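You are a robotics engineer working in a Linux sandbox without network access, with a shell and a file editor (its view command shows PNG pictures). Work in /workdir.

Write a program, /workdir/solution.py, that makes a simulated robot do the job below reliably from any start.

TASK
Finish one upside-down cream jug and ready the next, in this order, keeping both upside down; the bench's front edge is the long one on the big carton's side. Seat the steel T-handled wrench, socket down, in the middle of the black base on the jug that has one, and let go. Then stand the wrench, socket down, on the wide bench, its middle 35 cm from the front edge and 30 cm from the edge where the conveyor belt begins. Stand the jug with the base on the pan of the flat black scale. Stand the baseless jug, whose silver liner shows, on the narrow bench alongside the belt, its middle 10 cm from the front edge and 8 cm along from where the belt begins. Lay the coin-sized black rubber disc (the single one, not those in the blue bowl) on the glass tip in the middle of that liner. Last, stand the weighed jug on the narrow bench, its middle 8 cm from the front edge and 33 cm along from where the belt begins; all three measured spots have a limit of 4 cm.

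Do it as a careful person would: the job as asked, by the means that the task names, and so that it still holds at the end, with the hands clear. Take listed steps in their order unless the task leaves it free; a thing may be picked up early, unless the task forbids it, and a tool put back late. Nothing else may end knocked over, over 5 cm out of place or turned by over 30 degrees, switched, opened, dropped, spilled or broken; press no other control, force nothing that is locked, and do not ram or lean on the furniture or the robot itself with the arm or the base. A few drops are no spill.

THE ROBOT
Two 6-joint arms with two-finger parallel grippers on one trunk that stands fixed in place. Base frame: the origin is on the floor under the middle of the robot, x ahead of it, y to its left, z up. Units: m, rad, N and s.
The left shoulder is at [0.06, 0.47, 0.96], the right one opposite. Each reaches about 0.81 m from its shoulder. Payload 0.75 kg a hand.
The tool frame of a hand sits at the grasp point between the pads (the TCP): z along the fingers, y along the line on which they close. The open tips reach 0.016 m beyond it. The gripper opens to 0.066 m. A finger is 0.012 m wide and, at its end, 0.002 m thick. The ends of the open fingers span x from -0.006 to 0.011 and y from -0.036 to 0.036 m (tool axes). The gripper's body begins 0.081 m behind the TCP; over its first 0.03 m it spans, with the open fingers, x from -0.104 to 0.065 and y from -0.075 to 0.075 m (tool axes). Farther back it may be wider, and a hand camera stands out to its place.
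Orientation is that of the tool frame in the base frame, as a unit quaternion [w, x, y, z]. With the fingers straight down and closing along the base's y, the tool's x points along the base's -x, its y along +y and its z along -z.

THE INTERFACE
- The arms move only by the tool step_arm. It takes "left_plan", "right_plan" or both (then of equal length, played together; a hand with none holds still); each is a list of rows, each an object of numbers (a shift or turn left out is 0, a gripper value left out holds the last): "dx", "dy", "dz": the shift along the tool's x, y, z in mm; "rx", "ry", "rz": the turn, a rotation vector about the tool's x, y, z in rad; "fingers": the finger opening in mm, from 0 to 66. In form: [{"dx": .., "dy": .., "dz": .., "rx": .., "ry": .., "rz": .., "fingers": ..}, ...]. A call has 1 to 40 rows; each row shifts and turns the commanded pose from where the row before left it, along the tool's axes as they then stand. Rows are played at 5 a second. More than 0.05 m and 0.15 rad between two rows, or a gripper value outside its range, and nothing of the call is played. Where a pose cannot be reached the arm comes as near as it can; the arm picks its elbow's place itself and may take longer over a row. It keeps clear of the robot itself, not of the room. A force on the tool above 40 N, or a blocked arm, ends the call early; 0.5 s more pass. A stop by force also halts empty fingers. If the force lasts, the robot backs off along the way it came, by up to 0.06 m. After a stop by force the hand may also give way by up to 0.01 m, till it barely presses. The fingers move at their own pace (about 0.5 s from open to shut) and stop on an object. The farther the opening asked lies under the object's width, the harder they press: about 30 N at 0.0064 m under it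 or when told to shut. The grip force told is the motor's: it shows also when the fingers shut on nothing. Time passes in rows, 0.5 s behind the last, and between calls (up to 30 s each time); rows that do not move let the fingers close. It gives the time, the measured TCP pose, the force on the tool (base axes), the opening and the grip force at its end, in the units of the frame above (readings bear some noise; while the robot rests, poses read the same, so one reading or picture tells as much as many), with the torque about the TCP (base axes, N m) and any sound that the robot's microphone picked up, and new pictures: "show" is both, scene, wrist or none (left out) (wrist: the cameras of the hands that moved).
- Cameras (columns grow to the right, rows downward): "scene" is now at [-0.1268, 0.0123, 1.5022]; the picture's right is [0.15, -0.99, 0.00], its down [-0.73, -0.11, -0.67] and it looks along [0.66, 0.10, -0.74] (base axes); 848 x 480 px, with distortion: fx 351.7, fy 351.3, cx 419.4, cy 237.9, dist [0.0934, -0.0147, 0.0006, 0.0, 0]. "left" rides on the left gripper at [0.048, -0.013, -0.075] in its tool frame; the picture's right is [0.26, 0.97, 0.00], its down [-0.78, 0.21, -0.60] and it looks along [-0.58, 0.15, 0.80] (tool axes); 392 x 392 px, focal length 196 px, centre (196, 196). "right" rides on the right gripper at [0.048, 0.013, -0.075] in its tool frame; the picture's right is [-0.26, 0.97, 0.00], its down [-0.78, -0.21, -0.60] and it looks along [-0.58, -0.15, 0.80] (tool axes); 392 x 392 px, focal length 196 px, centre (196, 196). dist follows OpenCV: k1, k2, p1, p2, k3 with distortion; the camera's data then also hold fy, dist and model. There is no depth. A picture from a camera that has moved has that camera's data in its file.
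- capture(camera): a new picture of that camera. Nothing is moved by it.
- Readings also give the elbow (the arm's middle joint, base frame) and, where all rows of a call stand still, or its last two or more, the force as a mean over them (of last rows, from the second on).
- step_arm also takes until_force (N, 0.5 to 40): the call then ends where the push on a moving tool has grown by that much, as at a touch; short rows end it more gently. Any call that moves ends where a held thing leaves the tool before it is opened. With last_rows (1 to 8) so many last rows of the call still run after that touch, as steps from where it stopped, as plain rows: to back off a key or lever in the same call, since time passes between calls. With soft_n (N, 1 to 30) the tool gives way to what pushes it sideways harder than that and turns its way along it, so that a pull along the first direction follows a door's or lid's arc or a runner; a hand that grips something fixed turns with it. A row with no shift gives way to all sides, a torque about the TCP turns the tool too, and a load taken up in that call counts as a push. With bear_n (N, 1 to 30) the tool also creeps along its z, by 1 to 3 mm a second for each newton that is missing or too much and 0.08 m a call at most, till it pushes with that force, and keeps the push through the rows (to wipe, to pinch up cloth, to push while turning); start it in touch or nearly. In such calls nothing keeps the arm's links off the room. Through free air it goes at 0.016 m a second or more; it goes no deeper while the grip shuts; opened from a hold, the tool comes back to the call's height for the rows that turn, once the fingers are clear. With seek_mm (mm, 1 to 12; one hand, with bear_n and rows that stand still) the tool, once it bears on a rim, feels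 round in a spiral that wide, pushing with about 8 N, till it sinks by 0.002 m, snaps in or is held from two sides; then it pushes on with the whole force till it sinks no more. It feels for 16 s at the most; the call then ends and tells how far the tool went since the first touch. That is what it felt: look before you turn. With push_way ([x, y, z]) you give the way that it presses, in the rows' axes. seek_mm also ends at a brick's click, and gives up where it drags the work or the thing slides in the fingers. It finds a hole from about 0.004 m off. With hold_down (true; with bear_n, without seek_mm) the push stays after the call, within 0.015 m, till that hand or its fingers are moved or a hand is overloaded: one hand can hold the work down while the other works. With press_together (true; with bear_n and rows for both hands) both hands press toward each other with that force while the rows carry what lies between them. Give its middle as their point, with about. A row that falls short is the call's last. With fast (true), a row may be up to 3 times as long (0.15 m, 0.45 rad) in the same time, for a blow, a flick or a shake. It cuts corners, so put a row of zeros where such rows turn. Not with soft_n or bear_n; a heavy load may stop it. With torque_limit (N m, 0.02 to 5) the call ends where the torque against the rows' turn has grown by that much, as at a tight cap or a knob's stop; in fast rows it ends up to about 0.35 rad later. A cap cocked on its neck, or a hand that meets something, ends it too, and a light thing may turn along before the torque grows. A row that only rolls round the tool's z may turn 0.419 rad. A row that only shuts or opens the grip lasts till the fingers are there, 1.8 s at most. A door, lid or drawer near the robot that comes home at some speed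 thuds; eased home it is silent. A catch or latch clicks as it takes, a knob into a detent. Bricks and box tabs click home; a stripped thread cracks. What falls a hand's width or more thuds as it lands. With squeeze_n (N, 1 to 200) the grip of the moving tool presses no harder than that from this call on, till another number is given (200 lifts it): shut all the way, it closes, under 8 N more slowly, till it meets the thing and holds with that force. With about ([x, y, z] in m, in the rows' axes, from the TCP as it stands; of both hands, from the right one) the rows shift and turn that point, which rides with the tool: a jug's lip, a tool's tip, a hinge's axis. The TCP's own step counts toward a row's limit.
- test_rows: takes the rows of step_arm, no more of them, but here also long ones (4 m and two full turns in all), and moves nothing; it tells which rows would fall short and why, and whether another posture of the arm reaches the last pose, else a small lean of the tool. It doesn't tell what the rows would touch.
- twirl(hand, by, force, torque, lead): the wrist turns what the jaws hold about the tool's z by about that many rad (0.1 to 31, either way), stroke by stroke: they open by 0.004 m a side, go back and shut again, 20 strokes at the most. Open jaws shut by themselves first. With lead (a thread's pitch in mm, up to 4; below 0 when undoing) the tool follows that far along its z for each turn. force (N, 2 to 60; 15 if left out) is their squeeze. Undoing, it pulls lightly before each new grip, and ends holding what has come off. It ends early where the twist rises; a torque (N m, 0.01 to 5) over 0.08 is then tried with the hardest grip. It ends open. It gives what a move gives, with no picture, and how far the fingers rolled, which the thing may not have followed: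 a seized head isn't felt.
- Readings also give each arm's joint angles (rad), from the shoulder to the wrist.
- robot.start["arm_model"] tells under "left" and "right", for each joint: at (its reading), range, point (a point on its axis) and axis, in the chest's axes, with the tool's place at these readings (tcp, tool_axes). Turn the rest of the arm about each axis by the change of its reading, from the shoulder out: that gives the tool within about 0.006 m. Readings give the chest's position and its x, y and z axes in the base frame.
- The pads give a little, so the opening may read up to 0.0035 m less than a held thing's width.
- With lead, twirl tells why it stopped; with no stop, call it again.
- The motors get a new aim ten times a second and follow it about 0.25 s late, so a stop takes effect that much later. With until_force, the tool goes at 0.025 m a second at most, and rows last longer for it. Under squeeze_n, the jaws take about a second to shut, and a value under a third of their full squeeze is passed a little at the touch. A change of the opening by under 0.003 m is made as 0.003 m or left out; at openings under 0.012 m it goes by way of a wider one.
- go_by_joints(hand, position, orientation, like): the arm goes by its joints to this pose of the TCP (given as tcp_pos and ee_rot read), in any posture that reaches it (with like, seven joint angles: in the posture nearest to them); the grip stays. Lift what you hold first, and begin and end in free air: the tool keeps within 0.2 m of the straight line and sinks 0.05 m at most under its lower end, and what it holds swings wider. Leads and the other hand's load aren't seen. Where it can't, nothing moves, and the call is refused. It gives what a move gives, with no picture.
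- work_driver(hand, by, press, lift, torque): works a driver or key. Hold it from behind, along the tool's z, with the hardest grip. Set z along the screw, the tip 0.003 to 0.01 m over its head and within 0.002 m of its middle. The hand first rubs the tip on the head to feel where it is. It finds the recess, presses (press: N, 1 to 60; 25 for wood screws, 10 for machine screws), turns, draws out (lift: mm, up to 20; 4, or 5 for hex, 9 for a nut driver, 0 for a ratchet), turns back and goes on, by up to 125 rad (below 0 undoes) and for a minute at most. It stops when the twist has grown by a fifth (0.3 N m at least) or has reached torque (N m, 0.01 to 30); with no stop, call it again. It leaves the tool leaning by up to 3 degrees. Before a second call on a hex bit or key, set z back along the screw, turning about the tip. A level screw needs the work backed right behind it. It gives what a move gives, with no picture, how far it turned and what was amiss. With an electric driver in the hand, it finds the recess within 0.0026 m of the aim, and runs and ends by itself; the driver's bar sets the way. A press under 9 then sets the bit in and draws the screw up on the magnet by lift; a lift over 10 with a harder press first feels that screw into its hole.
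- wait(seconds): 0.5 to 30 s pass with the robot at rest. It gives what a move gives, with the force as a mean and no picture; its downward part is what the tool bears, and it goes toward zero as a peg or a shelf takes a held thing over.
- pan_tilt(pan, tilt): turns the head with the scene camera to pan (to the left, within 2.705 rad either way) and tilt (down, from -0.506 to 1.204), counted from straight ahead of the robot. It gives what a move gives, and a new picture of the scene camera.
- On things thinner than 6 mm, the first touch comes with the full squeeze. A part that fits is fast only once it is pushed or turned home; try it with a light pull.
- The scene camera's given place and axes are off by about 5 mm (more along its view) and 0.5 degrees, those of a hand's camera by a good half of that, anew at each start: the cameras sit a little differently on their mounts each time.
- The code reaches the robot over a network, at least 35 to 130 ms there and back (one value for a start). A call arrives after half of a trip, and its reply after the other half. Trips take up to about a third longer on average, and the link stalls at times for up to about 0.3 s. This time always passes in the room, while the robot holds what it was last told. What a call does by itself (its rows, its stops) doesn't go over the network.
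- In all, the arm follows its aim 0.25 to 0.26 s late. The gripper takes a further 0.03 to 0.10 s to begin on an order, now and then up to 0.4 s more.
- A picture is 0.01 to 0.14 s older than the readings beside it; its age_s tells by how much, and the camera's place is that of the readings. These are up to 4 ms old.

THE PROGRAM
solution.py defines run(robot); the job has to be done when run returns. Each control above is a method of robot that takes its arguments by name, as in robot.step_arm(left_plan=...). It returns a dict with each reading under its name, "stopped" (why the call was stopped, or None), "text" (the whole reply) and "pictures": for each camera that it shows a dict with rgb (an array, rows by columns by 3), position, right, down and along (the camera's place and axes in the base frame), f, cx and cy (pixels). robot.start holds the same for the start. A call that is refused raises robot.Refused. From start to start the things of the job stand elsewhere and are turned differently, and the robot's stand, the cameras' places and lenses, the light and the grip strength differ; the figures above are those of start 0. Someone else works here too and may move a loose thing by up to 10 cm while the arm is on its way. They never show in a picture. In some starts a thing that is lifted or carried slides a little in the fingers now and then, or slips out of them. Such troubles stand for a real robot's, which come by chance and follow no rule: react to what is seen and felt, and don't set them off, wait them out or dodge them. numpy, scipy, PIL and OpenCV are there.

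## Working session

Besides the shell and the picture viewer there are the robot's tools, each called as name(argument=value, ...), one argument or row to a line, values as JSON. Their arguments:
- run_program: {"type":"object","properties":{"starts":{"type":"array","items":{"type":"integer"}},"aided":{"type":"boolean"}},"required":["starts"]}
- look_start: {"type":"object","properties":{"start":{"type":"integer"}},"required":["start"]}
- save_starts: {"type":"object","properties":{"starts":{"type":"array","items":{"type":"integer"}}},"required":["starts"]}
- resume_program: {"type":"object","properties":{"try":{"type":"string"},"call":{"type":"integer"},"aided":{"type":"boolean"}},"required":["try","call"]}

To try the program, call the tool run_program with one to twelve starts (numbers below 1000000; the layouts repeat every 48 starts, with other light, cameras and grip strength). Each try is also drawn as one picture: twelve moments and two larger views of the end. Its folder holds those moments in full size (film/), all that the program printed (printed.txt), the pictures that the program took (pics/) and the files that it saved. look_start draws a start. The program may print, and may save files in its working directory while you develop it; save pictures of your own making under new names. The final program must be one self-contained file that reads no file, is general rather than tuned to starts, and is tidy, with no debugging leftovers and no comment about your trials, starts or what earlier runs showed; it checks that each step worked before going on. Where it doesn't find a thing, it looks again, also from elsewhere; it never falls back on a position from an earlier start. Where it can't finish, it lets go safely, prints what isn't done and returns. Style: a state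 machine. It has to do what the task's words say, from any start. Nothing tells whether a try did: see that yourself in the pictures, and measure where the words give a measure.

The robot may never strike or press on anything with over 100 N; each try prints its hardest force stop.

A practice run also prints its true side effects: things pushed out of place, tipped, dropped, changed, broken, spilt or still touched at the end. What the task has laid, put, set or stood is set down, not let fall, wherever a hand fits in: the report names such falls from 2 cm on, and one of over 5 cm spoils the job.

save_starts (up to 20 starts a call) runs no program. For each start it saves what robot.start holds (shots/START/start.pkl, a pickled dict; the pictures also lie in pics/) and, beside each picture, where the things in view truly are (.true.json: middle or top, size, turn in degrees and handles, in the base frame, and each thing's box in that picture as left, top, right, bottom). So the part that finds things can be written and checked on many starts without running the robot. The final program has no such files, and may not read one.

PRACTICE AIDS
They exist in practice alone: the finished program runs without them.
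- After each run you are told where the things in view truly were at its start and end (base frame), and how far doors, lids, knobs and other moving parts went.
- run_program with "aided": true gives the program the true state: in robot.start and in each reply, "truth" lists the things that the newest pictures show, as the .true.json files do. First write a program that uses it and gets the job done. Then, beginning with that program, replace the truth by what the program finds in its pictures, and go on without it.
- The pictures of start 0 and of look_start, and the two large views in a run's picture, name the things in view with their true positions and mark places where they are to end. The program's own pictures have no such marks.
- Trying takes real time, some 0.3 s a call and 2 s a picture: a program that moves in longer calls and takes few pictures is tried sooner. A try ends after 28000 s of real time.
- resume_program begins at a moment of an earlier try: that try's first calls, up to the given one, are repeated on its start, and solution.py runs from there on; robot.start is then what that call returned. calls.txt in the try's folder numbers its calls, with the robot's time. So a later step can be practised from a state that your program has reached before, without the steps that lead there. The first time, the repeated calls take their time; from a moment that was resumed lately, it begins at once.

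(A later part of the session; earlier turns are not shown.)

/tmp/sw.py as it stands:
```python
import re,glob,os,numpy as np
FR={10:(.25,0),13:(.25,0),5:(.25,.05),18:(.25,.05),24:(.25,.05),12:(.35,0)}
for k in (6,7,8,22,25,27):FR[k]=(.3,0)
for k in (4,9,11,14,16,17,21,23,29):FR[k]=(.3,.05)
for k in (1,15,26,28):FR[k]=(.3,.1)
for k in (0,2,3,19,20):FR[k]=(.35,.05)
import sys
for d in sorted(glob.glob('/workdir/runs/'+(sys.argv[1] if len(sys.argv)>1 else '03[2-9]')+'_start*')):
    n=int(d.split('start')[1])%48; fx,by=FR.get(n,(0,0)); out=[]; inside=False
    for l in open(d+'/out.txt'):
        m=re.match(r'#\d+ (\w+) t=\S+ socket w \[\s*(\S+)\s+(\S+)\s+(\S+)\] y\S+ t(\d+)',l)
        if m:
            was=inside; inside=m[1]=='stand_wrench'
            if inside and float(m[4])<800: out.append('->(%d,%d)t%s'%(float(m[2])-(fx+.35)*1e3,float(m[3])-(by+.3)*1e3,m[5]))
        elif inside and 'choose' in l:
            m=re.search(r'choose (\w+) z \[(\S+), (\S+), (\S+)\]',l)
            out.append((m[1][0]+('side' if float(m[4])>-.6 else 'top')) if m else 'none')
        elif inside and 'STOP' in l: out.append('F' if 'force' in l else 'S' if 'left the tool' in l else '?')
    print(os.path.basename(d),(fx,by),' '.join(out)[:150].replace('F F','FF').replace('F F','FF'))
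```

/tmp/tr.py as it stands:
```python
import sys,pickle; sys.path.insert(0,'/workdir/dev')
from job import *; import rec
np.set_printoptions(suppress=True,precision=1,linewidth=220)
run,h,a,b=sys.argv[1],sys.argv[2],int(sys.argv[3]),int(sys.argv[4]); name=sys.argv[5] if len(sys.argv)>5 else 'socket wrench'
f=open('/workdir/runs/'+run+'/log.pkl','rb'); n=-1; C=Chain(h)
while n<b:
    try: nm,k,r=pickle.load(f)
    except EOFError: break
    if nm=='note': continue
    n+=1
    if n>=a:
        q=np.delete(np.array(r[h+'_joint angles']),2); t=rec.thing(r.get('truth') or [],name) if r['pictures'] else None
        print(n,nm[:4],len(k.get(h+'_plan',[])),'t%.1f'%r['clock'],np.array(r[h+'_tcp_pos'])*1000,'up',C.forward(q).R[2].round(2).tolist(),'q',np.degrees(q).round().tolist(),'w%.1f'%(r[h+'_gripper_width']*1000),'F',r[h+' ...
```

```bash
cd /workdir; ./py /tmp/sw.py '042*'; grep -v ' S ' runs/042_start61/out.txt | awk '/weigh_jug/{f=1} f' | cut -c1-180 | head -60
```

```text
042_start108 (0.35, 0) lside F ->(3,-7)t0
042_start50 (0.35, 0.05) lside ->(-13,11)t0
042_start51 (0.35, 0.05) lside ->(-2,-11)t0
042_start53 (0.25, 0.05) lside ? ->(19,0)t0
042_start55 (0.3, 0) lside ->(0,7)t0
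042_start56 (0.3, 0) lside ->(0,8)t0
042_start57 (0.3, 0.05) lside ->(-6,11)t0
042_start58 (0.25, 0) lside ->(1,-1)t0
042_start61 (0.25, 0) lside ->(2,-14)t0
042_start63 (0.3, 0.1) lside ->(3,13)t0
#96 weigh_jug t=171.4 socket w [602. 286. 756.] y-105 t0 z0.72; based va [ 333. -148.  841.] y78 t0 z0.72; baseless [384.  75. 841.] y178 t0 z0.72; rubber t [ 330. -260.  724.] y-9
  #101 find H Scale 0.74/66 [ 494.8 -247.4  715.9] yaw 2.9 tilt [-1.7 -0.7] d [21.4 54.  -6.1]
  #101-101 choose right z [0.1, 0.11, -0.99] p [ 289.7 -137.8  983.4] q [ 59.    4.4 100.2  -8.1  66.9  10.8] dyaw 11 q [ 36.4  14.7  82.6  -1.3  71.3 -25.5] cpu 0.1
  #103 find H BasedJug 0.91/190 [ 314.  -168.7  721.8] yaw 80.1 tilt [0.4 2.2] d [-8.6 -1.1 -0.4]
  #105 find H BasedJug 0.83/239 [ 334.8 -167.5  720.5] yaw 81.0 tilt [ 0.  -0.3] d [ 3.   4.3 -1.1]
  #101-110 take w 23.4 off [8.  2.2 0.5] skew [-4.1  0.1  0.9] held-nominal [-0.  -0.1 -0.1] cpu 0.3
  #112 held H BasedJug 0.73/113 [ 317.  -166.3  755.1] yaw 77.0 tilt [1.1 3.1] d [-3.3 -3.2 -3.3]
  #111-112 check_load w 23.0 based va [ 325. -149.  876.] y73 t3 z0.751 cpu 2.0
  #114 STOP stretch 0.504 the right arm was stopped: stopped in row 15 (right hand): the held thing left the tool; the commanded pose is now the measured one
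Trouble while standing the jug with the base on the scale: the right arm was stopped: stopped in row 15 (right hand): the held thing left the tool; the commanded pose is now the me
#114 let_go t=247.2 
  #116-117 by_joints [ 37.7  11.9  70.7  -2.6  84.  -28. ] [ 37.7  11.9  70.9  -2.5  83.8 -28. ] t 252.2 cpu 0.0
#117 weigh_jug t=252.2 socket w [602. 286. 756.] y-105 t0 z0.72; based va [ 309. -155.  830.] y89 t54 z0.696; baseless [384.  75. 841.] y178 t0 z0.72; rubber t [ 330. -260.  724.] 
  #123 find H BasedJug NONE near [ 475.  -299.1  720.5] 
  #125 find H BasedJug NONE near [ 456.1 -119.   720.5] 
  #127 find H BasedJug NONE near [ 454.  -479.   720.5] 
  #130 find H BasedJug NONE near [507.9  98.1 724.8] 
  #132 find H BasedJug NONE near [559.2 317.8 724.8] 
Trouble while standing the jug with the base on the scale: the based is not to be found.
#132 let_go t=293.5 
  #134-135 by_joints [ 15.5  11.5  58.1  -1.  101.1  -5. ] [ 15.6  11.5  58.   -1.  101.3  -5. ] t 299.9 cpu 0.0
#135 weigh_jug t=299.9 socket w [602. 286. 756.] y-105 t0 z0.72; based va [ 305. -124.  819.] y105 t54 z0.651; baseless [384.  75. 841.] y178 t0 z0.72; rubber t [ 330. -260.  724.]
  #141 find H BasedJug NONE near [ 475.  -299.1  720.5] 
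  #143 find H BasedJug NONE near [ 456.1 -119.   720.5] 
  #145 find H BasedJug NONE near [ 454.  -479.   720.5] 
  #148 find H BasedJug NONE near [507.9  98.1 724.8] 
  #150 find H BasedJug NONE near [559.2 317.8 724.8] 
Trouble while standing the jug with the base on the scale: the based is not to be found.
#150 let_go t=354.9 
#150 weigh_jug t=354.9 socket w [602. 286. 756.] y-105 t0 z0.72; based va [ 306. -124.  819.] y105 t54 z0.651; baseless [384.  75. 841.] y178 t0 z0.72; rubber t [ 330. -260.  724.]
  #156 find H BasedJug NONE near [ 475.  -299.1  720.5] 
  #158 find H BasedJug NONE near [ 456.1 -119.   720.5] 
  #160 find H BasedJug NONE near [ 454.  -479.   720.5] 
  #163 find H BasedJug NONE near [507.9  98.1 724.8] 
  #165 find H BasedJug NONE near [559.2 317.8 724.8] 
Trouble while standing the jug with the base on the scale: the based is not to be found.
#165 let_go t=395.2 
  #167-168 by_joints [ 15.4  11.3  58.6  -1.2 100.7  -4.8] [ 15.4  11.3  58.6  -1.2 100.8  -4.8] t 401.3 cpu 0.0
#168 weigh_jug t=401.3 socket w [602. 286. 756.] y-105 t0 z0.72; based va [ 306. -124.  819.] y105 t54 z0.651; baseless [384.  75. 841.] y178 t0 z0.72; rubber t [ 330. -260.  724.]
  #174 find H BasedJug NONE near [ 475.  -299.1  720.5] 
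  #176 find H BasedJug NONE near [ 456.1 -119.   720.5] 
  #178 find H BasedJug NONE near [ 454.  -479.   720.5] 
  #181 find H BasedJug NONE near [507.9  98.1 724.8] 
  #183 find H BasedJug NONE near [559.2 317.8 724.8] 
Trouble while standing the jug with the base on the scale: the based is not to be found.
#183 let_go t=452.8 
  #185-186 by_joints [ 15.   11.   58.7  -0.8 100.7  -5.1] [ 15.   11.   58.7  -0.8 100.7  -5.1] t 458.9 cpu 0.0
#186 weigh_jug t=458.9 socket w [602. 286. 756.] y-105 t0 z0.72; based va [ 306. -124.  819.] y105 t55 z0.651; baseless [384.  75. 841.] y178 t0 z0.72; rubber t [ 330. -260.  724.]
  #192 find H BasedJug NONE near [ 475.  -299.1  720.5] 
  #194 find H BasedJug NONE near [ 456.1 -119.   720.5] 
  #196 find H BasedJug NONE near [ 454.  -479.   720.5] 
  #199 find H BasedJug NONE near [507.9  98.1 724.8] 
  #201 find H BasedJug NONE near [559.2 317.8 724.8] 
Trouble while standing the jug with the base on the scale: the based is not to be found.
#201 let_go t=497.9 
  #203-204 by_joints [ 15.5  11.3  58.7  -0.9 100.3  -4.9] [ 15.5  11.3  58.7  -0.9 100.3  -4.9] t 504.1 cpu 0.0
#204 weigh_jug t=504.1 socket w [602. 286. 756.] y-105 t0 z0.72; based va [ 307. -124.  818.] y105 t55 z0.651; baseless [384.  75. 841.] y178 t0 z0.72; rubber t [ 330. -260.  724.]
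  #210 find H BasedJug NONE near [ 475.  -299.1  720.5] 
  #212 find H BasedJug NONE near [ 456.1 -119.   720.5] 
  #214 find H BasedJug NONE near [ 454.  -479.   720.5] 
```

```bash
cd /workdir && grep -v ' S \|by_joints' runs/042_start108/out.txt | awk '/lay_disc/{f=1} f' | cut -c1-180 | head -50; echo; echo ======; grep -v ' S \|by_joints' runs/042_start56/out.txt | awk '/lay_disc/{f=1} f' | cut -c1-180 | head -60
```

```text
#148 lay_disc t=316.3 socket w [703. 293. 756.] y-111 t0 z0.72; based va [ 596. -192.  859.] y70 t0 z0.738; baseless [459. -82. 841.] y-3 t0 z0.72; rubber t [ 430. -260.  724.] y-9
  #148-148 is_seated False true [  -4.  -179.3 -223. ] t0 dyaw -42.0 cpu 0.0
  #149-149 choose right z [0.15, 0.25, -0.96] p [ 431.8 -272.6  737.7] q [ 25.9  31.8 115.7  14.1  18.2 -46.9] dyaw 1 q [ 45.1  26.6  72.7  -0.5  65.3 -15.4] cpu 0.1
  #151 find H Disc 1.00/44 [ 419.7 -257.3  720.8] yaw -0.7 tilt [0.5 0.5] d [-9.5 -1.2  2.1]
  #153 find H Disc 0.97/69 [ 422.9 -254.   719.4] yaw -0.7 tilt [1.3 0.9] d [ 3.3  3.3 -1.4]
  #155 find H Disc 0.97/78 [ 425.1 -255.3  719. ] yaw -0.7 tilt [0.6 0.2] d [ 1.   0.4 -0.2]
  #160 find H Disc 1.00/92 [ 426.9 -255.1  718.4] yaw -0.7 tilt [0.6 0.8] d [ 1.7  0.8 -0.6]
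  #165 find H Disc 0.99/91 [ 426.9 -255.8  718.7] yaw -0.7 tilt [-0.1 -0.1] d [-0.3 -0.5  0.2]
  #154-165 straddle_disc [-0.5 -0.5  0.7] cpu 0.2
  #149-166 take w 23.7 off [-3.4 19.3 -1.4] skew [-1.7 -1.3  0.5] held-nominal [-0.4 -0.6  1.7] cpu 0.3
  #168 held H Disc 0.81/62 [ 423.2 -260.5  749.5] yaw 0.5 tilt [-1.9 -0.3] d [-2.1 -2.1  2. ]
  #167-168 check_load w 25.2 rubber t [ 427. -262.  753.] y-88 t4 z0.747 cpu 0.4
  #170 held H Disc 0.80/61 [ 405.9 -149.5 1103. ] yaw -1.1 tilt [ 5.  -5.3] d [-0.5 -0.7 -0. ]
  #170-170 check_load w 25.2 rubber t [ 405. -145. 1107.] y-83 t11 z1.099 cpu 0.0
  #170 find H BaselessJug 0.79/89 [442.5 -94.8 715.5] yaw -10.3 tilt [-1.8 -1.6] d [  1.  -12.9  -3.3]
  #169-170 compare est [-26.  -66.9 163.4] [ 7.  -3.5  3.1] true [-29.  -64.3 160. ] t11 dyaw -35.0 cpu 0.9
  #172 held H Disc 0.79/62 [432.4 -81.3 985.1] yaw -3.9 tilt [ 1.  -1.4] d [-1.1 -1.   1. ]
  #172-172 check_load w 25.2 rubber t [434. -77. 986.] y-86 t7 z0.979 cpu 0.4
  #172 find H BaselessJug 0.86/137 [436.4 -82.2 719.2] yaw -10.3 tilt [ 0.1 -0.2] d [ 4.  -0.4  2.6]
  #171-172 compare est [-3.1  1.2 42.9] [ 1.  -1.3  0.3] true [-0.   3.7 39. ] t7 dyaw -38.0 cpu 0.5
  #175 held H Disc 0.82/64 [436.  -82.5 954.6] yaw -4.3 tilt [-0.1  0.2] d [0. 0. 0.]
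  #175-175 check_load w 25.2 rubber t [437. -79. 955.] y-87 t5 z0.949 cpu 0.0
  #175 find H BaselessJug 0.84/92 [436.1 -82.6 718.9] yaw -10.3 tilt [ 0.  -0.3] d [-0.7 -0.2 -0.3]
  #174-175 compare est [ 1.1  0.1 12.7] [-0.1  0.2 -0.2] true [3.  1.7 8. ] t5 dyaw -39.0 cpu 0.1
  #175-179 inch [-1.1 -0.1 -0. ] lead [-1.6 15.4  5.4  1.7 -1.6 -3.8] cpu 0.0
  #180 held H Disc 0.77/63 [435.6 -82.8 952. ] yaw -3.6 tilt [-10.2   3.1] d [ 0.8  0.8 -0.5]
  #180-180 check_load w 25.2 rubber t [437. -79. 954.] y-86 t9 z0.947 cpu 0.4
  #180 find H BaselessJug 0.79/89 [435.8 -82.7 718.8] yaw -10.3 tilt [-0.1 -0.3] d [-0.2  0.2 -0.1]
  #179-180 compare est [ 1.  -0.4 10.1] [-10.4   2.4   0.8] true [3.  1.7 7. ] t9 dyaw -38.0 cpu 0.4
  #182 held H Disc 0.86/65 [434.3 -82.9 957.6] yaw -3.0 tilt [-0.6  2.8] d [ 0.3  0.1 -0. ]
  #182-182 check_load w 25.2 rubber t [437. -81. 962.] y-87 t6 z0.956 cpu 0.0
  #182 find H BaselessJug 0.75/94 [435.9 -81.3 717.1] yaw -10.3 tilt [-0.1 -0.5] d [-0.7  1.5 -1.8]
  #181-182 compare est [ 0.5 -2.  17.6] [-0.8  2.8  1.2] true [ 3.  -0.3 15. ] t6 dyaw -39.0 cpu 0.1
  #184 held H Disc 0.87/69 [434.2 -81.6 955.8] yaw -3.6 tilt [0.2 1. ] d [-0.3 -0.1  0.2]
  #184-184 check_load w 25.2 rubber t [437. -79. 960.] y-88 t4 z0.954 cpu 0.0
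  #184 find H BaselessJug 0.69/83 [436.4 -81.9 717.3] yaw -10.3 tilt [-0.2 -0.6] d [-0.1  0.   0.3]
  #183-184 compare est [ 0.5 -0.7 15.5] [0.1 1.  0.5] true [ 3.   1.7 13. ] t4 dyaw -40.0 cpu 0.1
  #184-214 inch [ -0.5   0.7 -13.5] lead [-1.6 32.6  3.9  6.3  5.2 -9.9] cpu 0.1
#218 lay_disc t=400.7 socket w [703. 293. 756.] y-111 t0 z0.72; based va [ 596. -192.  859.] y70 t0 z0.738; baseless [459. -82. 841.] y-3 t0 z0.72; rubber t [438. -78. 953.] y-85 t
  #219 find H BaselessJug 0.71/127 [436.3 -80.4 717.2] yaw -10.3 tilt [ 0.  -0.7] d [-0.4  0.5 -0.2]
  #219 rest H Disc 0.82/61 [437.2 -76.8 945.6] yaw -6.8 tilt [-16.3  19.4] d [4.6 4.1 5.2]
  #218-219 is_seated False true [4.  2.7 6. ] t25 dyaw -37.0 cpu 0.2
  #219-219 choose right z [-0.19, 0.23, -0.96] p [434.8 -92.6 958.6] q [ 39.5  34.1  60.4  15.4  82.  -93.2] dyaw 0 q [ 39.5  34.1  60.4  15.4  82.  -93.2] cpu 0.0
  #221 find H BaselessJug 0.78/111 [ 419.6 -105.8  712.8] yaw -10.6 tilt [-3.5  2. ] d [ -5.  -10.5  -5. ]
  #223 find H BaselessJug 0.81/164 [431.7 -81.2 718.4] yaw -10.5 tilt [0.6 0.7] d [ 1.9 -0.2  3.9]
  #225 find H BaselessJug 0.83/164 [431.7 -80.9 718.2] yaw -10.5 tilt [0.6 0.8] d [ 0.5  0.2 -0.2]
  #230 find H BaselessJug 0.66/79 [433.7 -81.9 718.1] yaw -10.5 tilt [0.  0.1] d [-0.6  1.5 -0.1]
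  #224-230 straddle_disc [ 1.1 -0.8  0.5] cpu 0.2
#235 lay_disc t=432.5 socket w [703. 293. 756.] y-111 t0 z0.72; based va [ 596. -192.  859.] y70 t0 z0.738; baseless [459. -82. 841.] y-3 t0 z0.72; rubber t [431. -80. 953.] y-92 t
  #236 find H BaselessJug 0.84/157 [432.1 -81.6 718.4] yaw -10.5 tilt [0.5 0.6] d [ 0.1 -1.9  0.3]

======
#148 lay_disc t=308.6 socket w [650. 308. 756.] y-91 t0 z0.72; based va [ 553. -202.  859.] y78 t0 z0.738; baseless [375. -78. 841.] y-178 t0 z0.72; rubber t [ 380. -260.  724.] y-
  #148-148 is_seated False true [ -20.  -182.9 -223. ] t0 dyaw 43.0 cpu 0.0
  #149-149 choose right z [0.08, 0.28, -0.96] p [ 380.6 -258.7  737.6] q [ 26.2  29.5 122.2  41.1  21.6 -84.8] dyaw 1 q [ 45.   23.7  78.   10.9  63.5 -33.1] cpu 0.1
  #151 find H Disc 1.00/43 [ 384.2 -262.9  722.3] yaw -1.0 tilt [-0.2 -1.1] d [ 9.4 -3.9  0.8]
  #153 find H Disc 1.00/76 [ 382.3 -262.5  721.5] yaw -1.0 tilt [-0.  -1.3] d [-1.9  0.3 -0.7]
  #155 find H Disc 1.00/85 [ 380.5 -262.5  721.4] yaw -1.0 tilt [-0.2  0. ] d [-0.1 -0.  -0.1]
  #160 find H Disc 1.00/92 [ 380.4 -262.5  721.7] yaw -1.0 tilt [-0.5  0.2] d [-0.1 -0.1  0.3]
  #154-160 straddle_disc [0.7 2.3 0.4] cpu 0.1
  #149-161 take w 25.2 off [ 0.7 -0.9  1.8] skew [-0.2  0.5 -0.3] held-nominal [0.2 0.5 1.7] cpu 0.2
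  #163 held H Disc 0.85/61 [ 377.8 -262.3  750.1] yaw -1.1 tilt [-0.6 -0. ] d [ 0.1  1.2 -2. ]
  #162-163 check_load w 23.5 rubber t [ 377. -261.  753.] y-88 t1 z0.749 cpu 0.0
  #164 STOP stretch 0.512 the right arm was stopped: stopped in row 33 (right hand): the held thing left the tool; the commanded pose is now the measured one
Trouble while laying the disc on the glass tip: the right arm was stopped: stopped in row 33 (right hand): the held thing left the tool; the commanded pose is now the measured one.
#164 let_go t=339.2 
#164 lay_disc t=339.2 socket w [650. 308. 756.] y-91 t0 z0.72; based va [ 553. -202.  859.] y78 t0 z0.738; baseless [375. -78. 841.] y-178 t0 z0.72; rubber t [ 359. -152.  724.] y1
  #165 find H BaselessJug 0.78/113 [398.  -72.4 723.3] yaw -178.2 tilt [0.6 0.1] d [-5.7  6.7  1.5]
  #165 rest H Disc 0.41/13 [404.3 -81.5 953. ] yaw -3.9 tilt [-21.9  14.2] d [ 6.2 -6.   6.5]
  #169 find H BaselessJug 0.92/148 [395.8 -69.4 722.2] yaw 175.0 tilt [1.4 0.3] d [-1.7 -0.3 -1.1]
  #169 rest H Disc 0.31/21 [397.5 -62.6 948. ] yaw -1.7 tilt [-26.7   2.8] d [ 0.3 15.7  3. ]
  #164-169 is_seated False true [ -41.   -74.9 -223. ] t0 dyaw -24.0 cpu 1.4
  #171-171 choose None cpu 0.1
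  #171-171 choose None cpu 0.1
Trouble while laying the disc on the glass tip: no hand can take the disc where it has to go.
#171 let_go t=356.6 
#171 lay_disc t=356.6 socket w [650. 308. 756.] y-91 t0 z0.72; based va [ 553. -202.  859.] y78 t0 z0.738; baseless [375. -78. 841.] y-178 t0 z0.72; rubber t [ 359. -152.  724.] y1
  #171-171 is_seated False true [ -41.   -74.9 -223. ] t0 dyaw -24.0 cpu 0.0
  #176 find H Disc NONE near [ 514.5 -296.6  721.7] 
  #178 find H Disc NONE near [ 497.8 -116.3  721.7] 
  #180 find H Disc NONE near [ 491.2 -476.2  721.7] 
  #183 find H Disc NONE near [552.4 102.6 717. ] 
  #185 find H Disc NONE near [606.4 321.7 717. ] 
Trouble while laying the disc on the glass tip: the disc is not to be found.
#185 let_go t=382.9 
#188 lay_disc t=387.8 socket w [650. 308. 756.] y-91 t0 z0.72; based va [ 553. -202.  859.] y78 t0 z0.738; baseless [375. -78. 841.] y-178 t0 z0.72; rubber t [ 359. -152.  724.] y1
  #189 find H BaselessJug NONE near [398.  -77.4 717.1] 
  #193 find H BaselessJug 0.90/155 [402.6 -77.6 722.1] yaw -174.6 tilt [-0.  -0.7] d [ 2.4 -0.3  0.4]
  #193 rest H Disc 0.45/30 [385.2 -67.8 947.9] yaw -175.3 tilt [-22.5 -15.3] d [-14.   10.6   2.6]
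  #188-193 is_seated False true [ -41.   -74.9 -223. ] t0 dyaw -24.0 cpu 1.3
  #195-195 choose None cpu 0.1
  #195-195 choose None cpu 0.1
Trouble while laying the disc on the glass tip: no hand can take the disc where it has to go.
#195 let_go t=403.7 
#195 lay_disc t=403.7 socket w [650. 308. 756.] y-91 t0 z0.72; based va [ 553. -202.  859.] y78 t0 z0.738; baseless [375. -78. 841.] y-178 t0 z0.72; rubber t [ 359. -152.  724.] y1
  #195-195 is_seated False true [ -41.   -74.9 -223. ] t0 dyaw -24.0 cpu 0.0
  #200 find H Disc NONE near [ 515.9 -296.9  722. ] 
  #202 find H Disc NONE near [ 499.1 -116.6  722. ] 
  #204 find H Disc NONE near [ 492.6 -476.6  722. ] 
  #207 find H Disc NONE near [552.4 102.6 717. ] 
  #209 find H Disc NONE near [606.4 321.7 717. ] 
Trouble while laying the disc on the glass tip: the disc is not to be found.
#209 let_go t=430.1 
#212 lay_disc t=435.1 socket w [650. 308. 756.] y-91 t0 z0.72; based va [ 553. -202.  859.] y78 t0 z0.738; baseless [375. -78. 841.] y-178 t0 z0.72; rubber t [ 359. -152.  724.] y1
  #213 find H BaselessJug NONE near [397.9 -76.9 717.1] 
  #217 find H BaselessJug 0.96/160 [391.5 -69.8 721. ] yaw 174.8 tilt [1.1 0.9] d [-3.4  3.1 -1.1]
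  #217 rest H Disc 0.32/21 [385.7 -86.5 950.1] yaw -178.2 tilt [-0.3 23.2] d [-10.1 -10.1   6.2]
  #212-217 is_seated False true [ -41.   -74.9 -223. ] t0 dyaw -24.0 cpu 1.3
  #219-219 choose None cpu 0.1
  #219-219 choose None cpu 0.1
Trouble while laying the disc on the glass tip: no hand can take the disc where it has to go.
#219 let_go t=451.4 
```

```bash
cd /workdir && sed -n '/^class Disc/,/^class Stack/p' src/p1*.py; sed -n '/^def fit/,$p' src/p2*.py
```

```text
class Disc(Shape):
    top = 0.002
    symmetry = 0.0
    least_share, least_count = 0.7, 12
    swings, slide = np.linspace(-0.6, 0.6, 11), 0.004
    leanings = [0.45]          # beside its seat
    RADIUS, EDGE, KNOB, HEIGHT = 0.0145, 0.0012, 0.0059, 0.0073

    def __init__(self, squash=np.eye(3), near_rim=ANY):
        self.squash, self.near_rim = squash, near_rim

    def in_seat(self):
        """On the liner, its darker mirror image borders on the near rim."""
        return Disc(self.squash, np.negative(DARK))

    def strays(self):
        """Flat on the dome."""
        steps = np.arange(-3, 4) * 0.015
        places = [np.r_[xy, BaselessJug.dome(length(xy))] for xy in grid(steps, steps) if length(xy) < 0.05]
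        normals = unit((places + BaselessJug.LINER * UP) / BaselessJug.LINER ** 2)
        return [Pose(p, turn(np.cross(UP, n))) for p, n in zip(places, normals)]

    def rested(self, pose, eye):
        slides = np.outer(np.linspace(-0.007, 0.007, 57), unit(pose.p - eye))
        rim = pose.put(self.skin()) + slides[:, None]
        gaps = rim[..., 2] - BaselessJug.dome(length(rim[..., :2]))
        return pose.shifted(slides[np.abs(gaps.min(1) - self.EDGE).argmin()])

    def gripped(self, width, across):
        return Disc(np.eye(3) - max(1 - (width + 0.0005) / (2 * self.RADIUS), 0) * np.outer(across, across))

    def round_outline(self, eye):
        rim = circle(self.RADIUS - self.flare(eye), 0.0, self.dense(32, eye), DARK)
        facing, close = rim[:, 6:9] @ unit(eye * [1, 1, 0]), length(eye) < 0.21
        rim[facing < 0, 2] = self.EDGE
        rim[(facing < -0.3) & close, 9:] = ANY
        rim[(facing > 0.4) & close, 9:] = self.near_rim
        knob = circle(self.KNOB, self.HEIGHT, 24, np.negative(DARK))
        behind = eye + (knob[:, :3] - eye) * (eye[2] - self.EDGE) / max(eye[2] - self.HEIGHT, 1e-3)
        near, free = knob[:, 6:9] @ eye > 0, length(behind[:, :2]) > self.RADIUS
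        knob[~near, 9:] = DARK
        rows = np.vstack([rim, knob[(near | free) & close]])
        rows[:, :3], rows[:, 3:6] = rows[:, :3] @ self.squash, rows[:, 3:6] @ self.squash
        return rows

    def gap(self, points):
        return cylinder_gap(points @ np.linalg.inv(self.squash), self.KNOB + 0.0008, 0.0, self.HEIGHT)

    def room(self, points):
        return np.ones(points.shape[:-1])

    def skin(self):
        return circle(self.RADIUS, 0.0, 16, ANY)[:, :3]

    def has_colour(self, view, pose):
        """Black and not green, with brighter things all round it."""
        own = view.colour(pose.put(np.vstack([circle(r, self.top, 16, ANY)[:, :3] for r in (0.005, 0.01)])))
        around = view.colours(pose.put(np.vstack([circle(r, 0.0, 24, ANY)[:, :3] for r in (0.021, 0.03)])))
        return len(around) > 15 and np.mean(around[:, 1] > own[1] + 0.3) > 0.75 and own[1] - own[0] < 0.25


class Stack(Shape):
def fit(view, shape, pose, spread, expected=None, reaches=(6, 4, 2.5, 2, 1.5)):
    """Moves the pose till the outline lies on the picture's edges.

    spread: how far it may lie from the expected pose, as shifts of the shape's top and as turns."""
    expected, spread, top = expected or pose, np.array(spread, float), shape.top * UP
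    for reach in reaches:
        rows = shape.outline(pose.local(view.pose.p))
        pixels, normals = view.lay(rows, pose)
        offsets, trust = view.edges(pixels, normals, rows[:, 9:], reach)
        targets = pixels + normals * offsets[:, None]
        for _ in range(3):
            points, pivot = pose.put(rows[:, :3]), pose.put(top)
            pixels = view.project(points)
            miss = ((targets - pixels) * normals).sum(1)
            pull = np.stack([((view.project(points + 1e-5 * e) - pixels) * normals).sum(1) * 1e5 for e in np.eye(3)], 1)
            J = np.hstack([pull, np.cross(points - pivot, pull)]) * spread
            weight = trust / (1 + (miss / max(0.5, reach / 4)) ** 2)
            off = np.r_[pivot - expected.put(top), turn_of(pose.R @ expected.R.T)] / spread
            step = spread * np.linalg.solve(J.T @ (J * weight[:, None]) + np.eye(6), J.T @ (weight * miss) - off)
            pose = pose.turned(step[3:], pivot).shifted(step[:3])
    count = int(((trust > 0.5) & (np.abs(miss) < 0.9)).sum())
    return Sighting(pose, count / max(view.sees(pixels).sum(), 1), count)


def search(view, shape, near, extent, turns, most):
    """The poses that suit the picture best: up to extent (x, y, z) from near, turned by one of the turns."""
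    step = 2.5 * length(near.put(shape.top * UP) - view.pose.p) / view.focal[0]
    tiles = np.ceil(np.array(extent[:2]) / 0.04).astype(int)
    half = np.r_[extent[:2] / tiles, extent[2]]
    counts = (half / [step, step, 2 * step] + 0.5).astype(int)
    shifts = grid(*[np.arange(-n, n + 1) * h / max(n, 1) for h, n in zip(half, counts)])
    rough = []
    for middle in grid(*[h * np.arange(1 - n, n, 2) for h, n in zip(half, (*tiles, 1))]):
        pose = near.shifted(middle)
        scores = view.match(shape.outline(pose.local(view.pose.p), turning_part=False), pose, shifts)
        rough.append((scores.max(), pose, scores))
    found, is_round = [], len(shape.round_outline(AHEAD + UP)) > 0
    for best, pose, scores in sorted(rough, key=lambda tile: -tile[0])[:2 * most if is_round else None]:
        good = np.argsort(-scores)[:12 if is_round else None]
        for angle in turns:
            turned = pose @ upright(np.zeros(3), angle)
            rows = shape.outline(turned.local(view.pose.p), round_part=False)
            total = scores[good] + view.match(rows, turned, shifts[good])
            found.append((total.max(), turned.shifted(shifts[good[total.argmax()]])))
    poses = []
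    for pose in leading(found, None):
        if len(poses) < most and all(length(pose.p - other.p) > 3 * step or abs(wrap(pose.yaw() - other.yaw())) > 0.5
                                     for other in poses):
            poses.append(pose)
    return poses


def find(view, shape, near, extent, spread, swing=0.12, most=3, sway=0.0):
    """The best sighting up to extent from near, turned by up to swing and tilted by up to sway; or None."""
    swing, found = min(swing, shape.symmetry / 2), []
    turns = np.linspace(-swing, swing, 2 * int(swing / (0.04 if swing < 0.5 else 0.09)) + 1)
    for tilt in grid([0, -sway, sway], [0, -sway, sway], [0])[:9 if sway else 1]:
        for pose in search(view, shape, near.turned(tilt, near.put(shape.top * UP)), np.array(extent), turns, most):
            seen = fit(view, shape, pose, spread, Pose(np.r_[pose.p[:2], near.p[2]], pose.R))
            if (seen.share >= shape.least_share and seen.count >= shape.least_count
                    and (extent[0] < 0.02 or shape.has_colour(view, seen.pose))):
                found.append(seen)
        if any(seen.share > 0.8 for seen in found):
            break
    return max(found, key=Sighting.merit, default=None)


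def refit(view, shape, seen, guesses, shifts, spread, reaches):
    """The sighting, or a clearly better one that starts from a shifted guess, or from a turn about its axis."""
    tried = []
    for pose in guesses:
        scores = view.match(shape.outline(pose.local(view.pose.p), turning_part=False), pose, shifts)
        tried.append((scores.max(), pose.shifted(shifts[scores.argmax()])))
    seen = seen.or_better(*[fit(view, shape, pose, spread, reaches=reaches) for pose in leading(tried, 8)])
    spun = [seen.pose @ upright(np.zeros(3), by) for by in np.linspace(-0.24, 0.24, 8)] if shape.symmetry else []
    return seen.or_better(seen, *[fit(view, shape, pose, spread, reaches=(3, 2, 1.5)) for pose in spun])


def find_held(view, shape, tool, last):
    """The best sighting of a thing that may have slid or swung between the pads since its last pose."""
    is_disc = isinstance(shape, Disc)
    spread = [0.0015] * 3 + [0.03] * 3 if is_disc else [0.004] * 3 + [0.06, 0.06, 0.015]
    unmoved, best = fit(view, shape, last, [1e-6] * 6, reaches=(1.5,)), fit(view, shape, last, spread)
    if best.share < 0.8:
        shifts = grid(np.linspace(-1, 1, 21), [-0.13, 0, 0.13], np.linspace(-0.4, 1, 12)) * shape.slide @ tool.R.T
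        level = unit(np.cross(tool.R[:, 1], UP))
        guesses = [last.turned(by * tool.R[:, 1] + roll * level, last.p if is_disc else tool.p)
                   for by, roll in grid(shape.swings, np.linspace(-0.12, 0.12, 5))]
        best = refit(view, shape, best, guesses, shifts, spread, (3, 2, 1.5) if is_disc else (6, 4, 2.5, 2, 1.5))
    return unmoved.or_better(best)


def find_resting(view, shape, seat):
    """The best sighting of a thing that lies in its seat, or beside it and leaning."""
    spread, reaches = [0.003, 0.003, 0.003, 0.06, 0.06, 0.04], (3, 2.5, 2, 1.5)
    best = fit(view, shape, seat, spread, reaches=reaches)
    shifts = grid(*[np.linspace(-0.012, 0.012, 17)] * 2, [0.0, 0.004, 0.008])
    if best.share < 0.88:
        best = refit(view, shape.in_seat(), best, [seat @ pose for pose in shape.leans()], shifts, spread, reaches)
    if best.share < 0.75:
        far = refit(view, shape, best, [seat @ pose for pose in shape.strays()], shifts - 0.004 * UP, spread, reaches)
        best = far if far.share > shape.least_share + 0.1 else best
    return best._replace(pose=seat @ shape.rested(seat.inverse() @ best.pose, seat.local(view.pose.p)))


def find_fingers(pictures, stated, opening):
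    """How the dark fingers lie if their hand's camera sits as stated, from the brightest pixels of its pictures."""
    view = View(dict(pictures[0], rgb=np.max([picture["rgb"] for picture in pictures], 0)), stated)
    fingers, home = Fingers(opening), upright(np.zeros(3))
    rows, shifts = fingers.turning_outline(None), grid(*[np.arange(-10, 11) / 1000] * 3)
    rows = rows[rows[:, 2] > 0.0]
    grey, normals = cv2.GaussianBlur(view.image.mean(2), (0, 0), 1.3), view.lay(rows, home)[1]
    pixels = view.project(rows[:, :3] + shifts[:, None])
    outside = np.minimum(view.sample(grey, pixels + 2 * normals), view.sample(grey, pixels + 6 * normals))
    rough = home.shifted(shifts[(outside - view.sample(grey, pixels - 2 * normals)).sum(1).argmax()])
    return fit(view, fingers, rough, [0.003] * 3 + [0.005] * 3, home, reaches=(3, 2.5, 2))
```

```bash
cd /workdir && ./py /tmp/tr.py 042_start61 right 108 119 based | cut -c1-220; ./py /tmp/tr.py 042_start56 right 158 166 rubber | cut -c1-220; grep -h "side effects\|dropped" runs/039_start50/*.txt runs/036_start19/*.txt runs/040_start51/*.txt runs/038_start21/*.txt runs/039_start67/*.txt | cut -c1-200 | head; ls runs/042_start56
```

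```text
108 step 3 t234.2 [ 297.3 -138.4  984.7] up [-0.15, -0.07, -0.99] q [57.0, 5.0, 99.0, -5.0, 68.0, 5.0] w44.6 F [2.0, 2.7, 7.0]  
109 step 1 t234.9 [ 295.9 -137.5  984. ] up [-0.15, -0.07, -0.99] q [57.0, 5.0, 99.0, -5.0, 67.0, 5.0] w44.6 F [4.7, 5.8, 3.0]  
110 step 6 t236.9 [ 295.8 -137.2  984.1] up [-0.16, -0.07, -0.99] q [57.0, 5.0, 99.0, -5.0, 67.0, 5.0] w23.4 F [3.5, 2.4, 1.0]  
111 step 8 t239.2 [ 295.9 -137.5 1021.6] up [-0.14, -0.07, -0.99] q [57.0, 4.0, 93.0, -5.0, 75.0, 4.0] w23.0 F [0.4, 1.5, -15.2]  
112 step 1 t239.9 [ 295.9 -137.4 1022.1] up [-0.14, -0.07, -0.99] q [57.0, 4.0, 92.0, -5.0, 75.0, 4.0] w23.0 F [1.6, 2.4, -15.1]  
113 step 4 t243.2 [ 294.5 -135.9 1023.8] up [-0.16, -0.12, -0.98] q [58.0, 4.0, 93.0, -7.0, 74.0, 2.0] w23.4 F [12.4, 17.7, 0.5]  
114 step 17 t247.2 [ 440.  -187.3 1029.3] up [-0.17, -0.14, -0.97] q [38.0, 14.0, 78.0, -3.0, 75.0, -28.0] w0.0 F [6.4, 3.2, 4.3] STOP 
115 step 6 t249.2 [ 439.7 -187.2 1029.5] up [-0.17, -0.14, -0.98] q [38.0, 14.0, 78.0, -3.0, 75.0, -28.0] w40.0 F [-5.7, -3.8, -4.6]  
116 step 8 t251.4 [ 432.4 -193.1 1086.1] up [-0.18, -0.15, -0.97] q [38.0, 12.0, 71.0, -3.0, 84.0, -28.0] w40.0 F [-0.5, 0.4, -10.4]  
117 go_b 0 t252.2 [ 432.3 -192.9 1084.9] up [-0.19, -0.15, -0.97] q [38.0, 12.0, 71.0, -3.0, 84.0, -28.0] w40.0 F [9.2, 6.5, 9.0]  
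118 step 14 t255.6 [ 281.3 -521.1 1146. ] up [-0.09, -0.07, -0.99] q [-10.0, -26.0, 99.0, -3.0, 101.0, -12.0] w65.9 F [11.8, -0.5, 8.3]  
119 pan_ 0 t256.9 [ 280.1 -522.4 1145.9] up [-0.09, -0.07, -0.99] q [-11.0, -27.0, 99.0, -3.0, 101.0, -12.0] w65.9 F [12.0, -0.3, 10.6]  
158 step 1 t323.7 [ 379.  -259.3  738.7] up [-0.31, -0.0, -0.95] q [27.0, 29.0, 123.0, 41.0, 20.0, -85.0] w42.3 F [-2.0, -4.1, 13.5]  
159 step 1 t324.4 [ 379.  -259.4  738.7] up [-0.31, -0.0, -0.95] q [27.0, 29.0, 123.0, 41.0, 20.0, -85.0] w42.3 F [6.5, 0.6, -1.3]  
160 step 1 t325.2 [ 378.9 -259.4  738.8] up [-0.31, -0.0, -0.95] q [27.0, 29.0, 123.0, 41.0, 20.0, -85.0] w42.3 F [5.9, 1.3, -3.5]  
161 step 6 t328.5 [ 378.3 -259.1  738.8] up [-0.3, -0.01, -0.95] q [27.0, 29.0, 123.0, 40.0, 20.0, -84.0] w25.2 F [3.0, 0.0, 1.1]  
162 step 6 t330.3 [ 378.3 -261.   768. ] up [-0.3, -0.01, -0.95] q [27.0, 23.0, 124.0, 33.0, 23.0, -76.0] w23.5 F [8.9, 4.1, -11.3]  
163 step 1 t331.1 [ 378.  -261.1  768. ] up [-0.3, -0.01, -0.95] q [27.0, 23.0, 124.0, 32.0, 23.0, -76.0] w23.5 F [6.6, 3.9, -9.5]  
164 step 33 t339.2 [ 384.3 -150.2 1129.2] up [-0.43, -0.08, -0.9] q [40.0, 4.0, 76.0, 11.0, 77.0, -35.0] w6.1 F [7.9, 5.3, 7.8] STOP 
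165 step 1 t340.0 [ 384.3 -150.3 1129. ] up [-0.43, -0.07, -0.9] q [40.0, 4.0, 76.0, 11.0, 77.0, -35.0] w0.0 F [5.7, 4.4, 5.7]  
166 step 16 t344.2 [ 276.5 -522.2 1152.7] up [-0.12, 0.0, -0.99] q [-15.0, -27.0, 98.0, 2.0, 102.0, -14.0] w65.8 F [8.6, -0.2, 6.4]  
calls.txt
film
film.png
job.py
log.pkl
out.txt
ov
pics
printed.txt
solution.py
```

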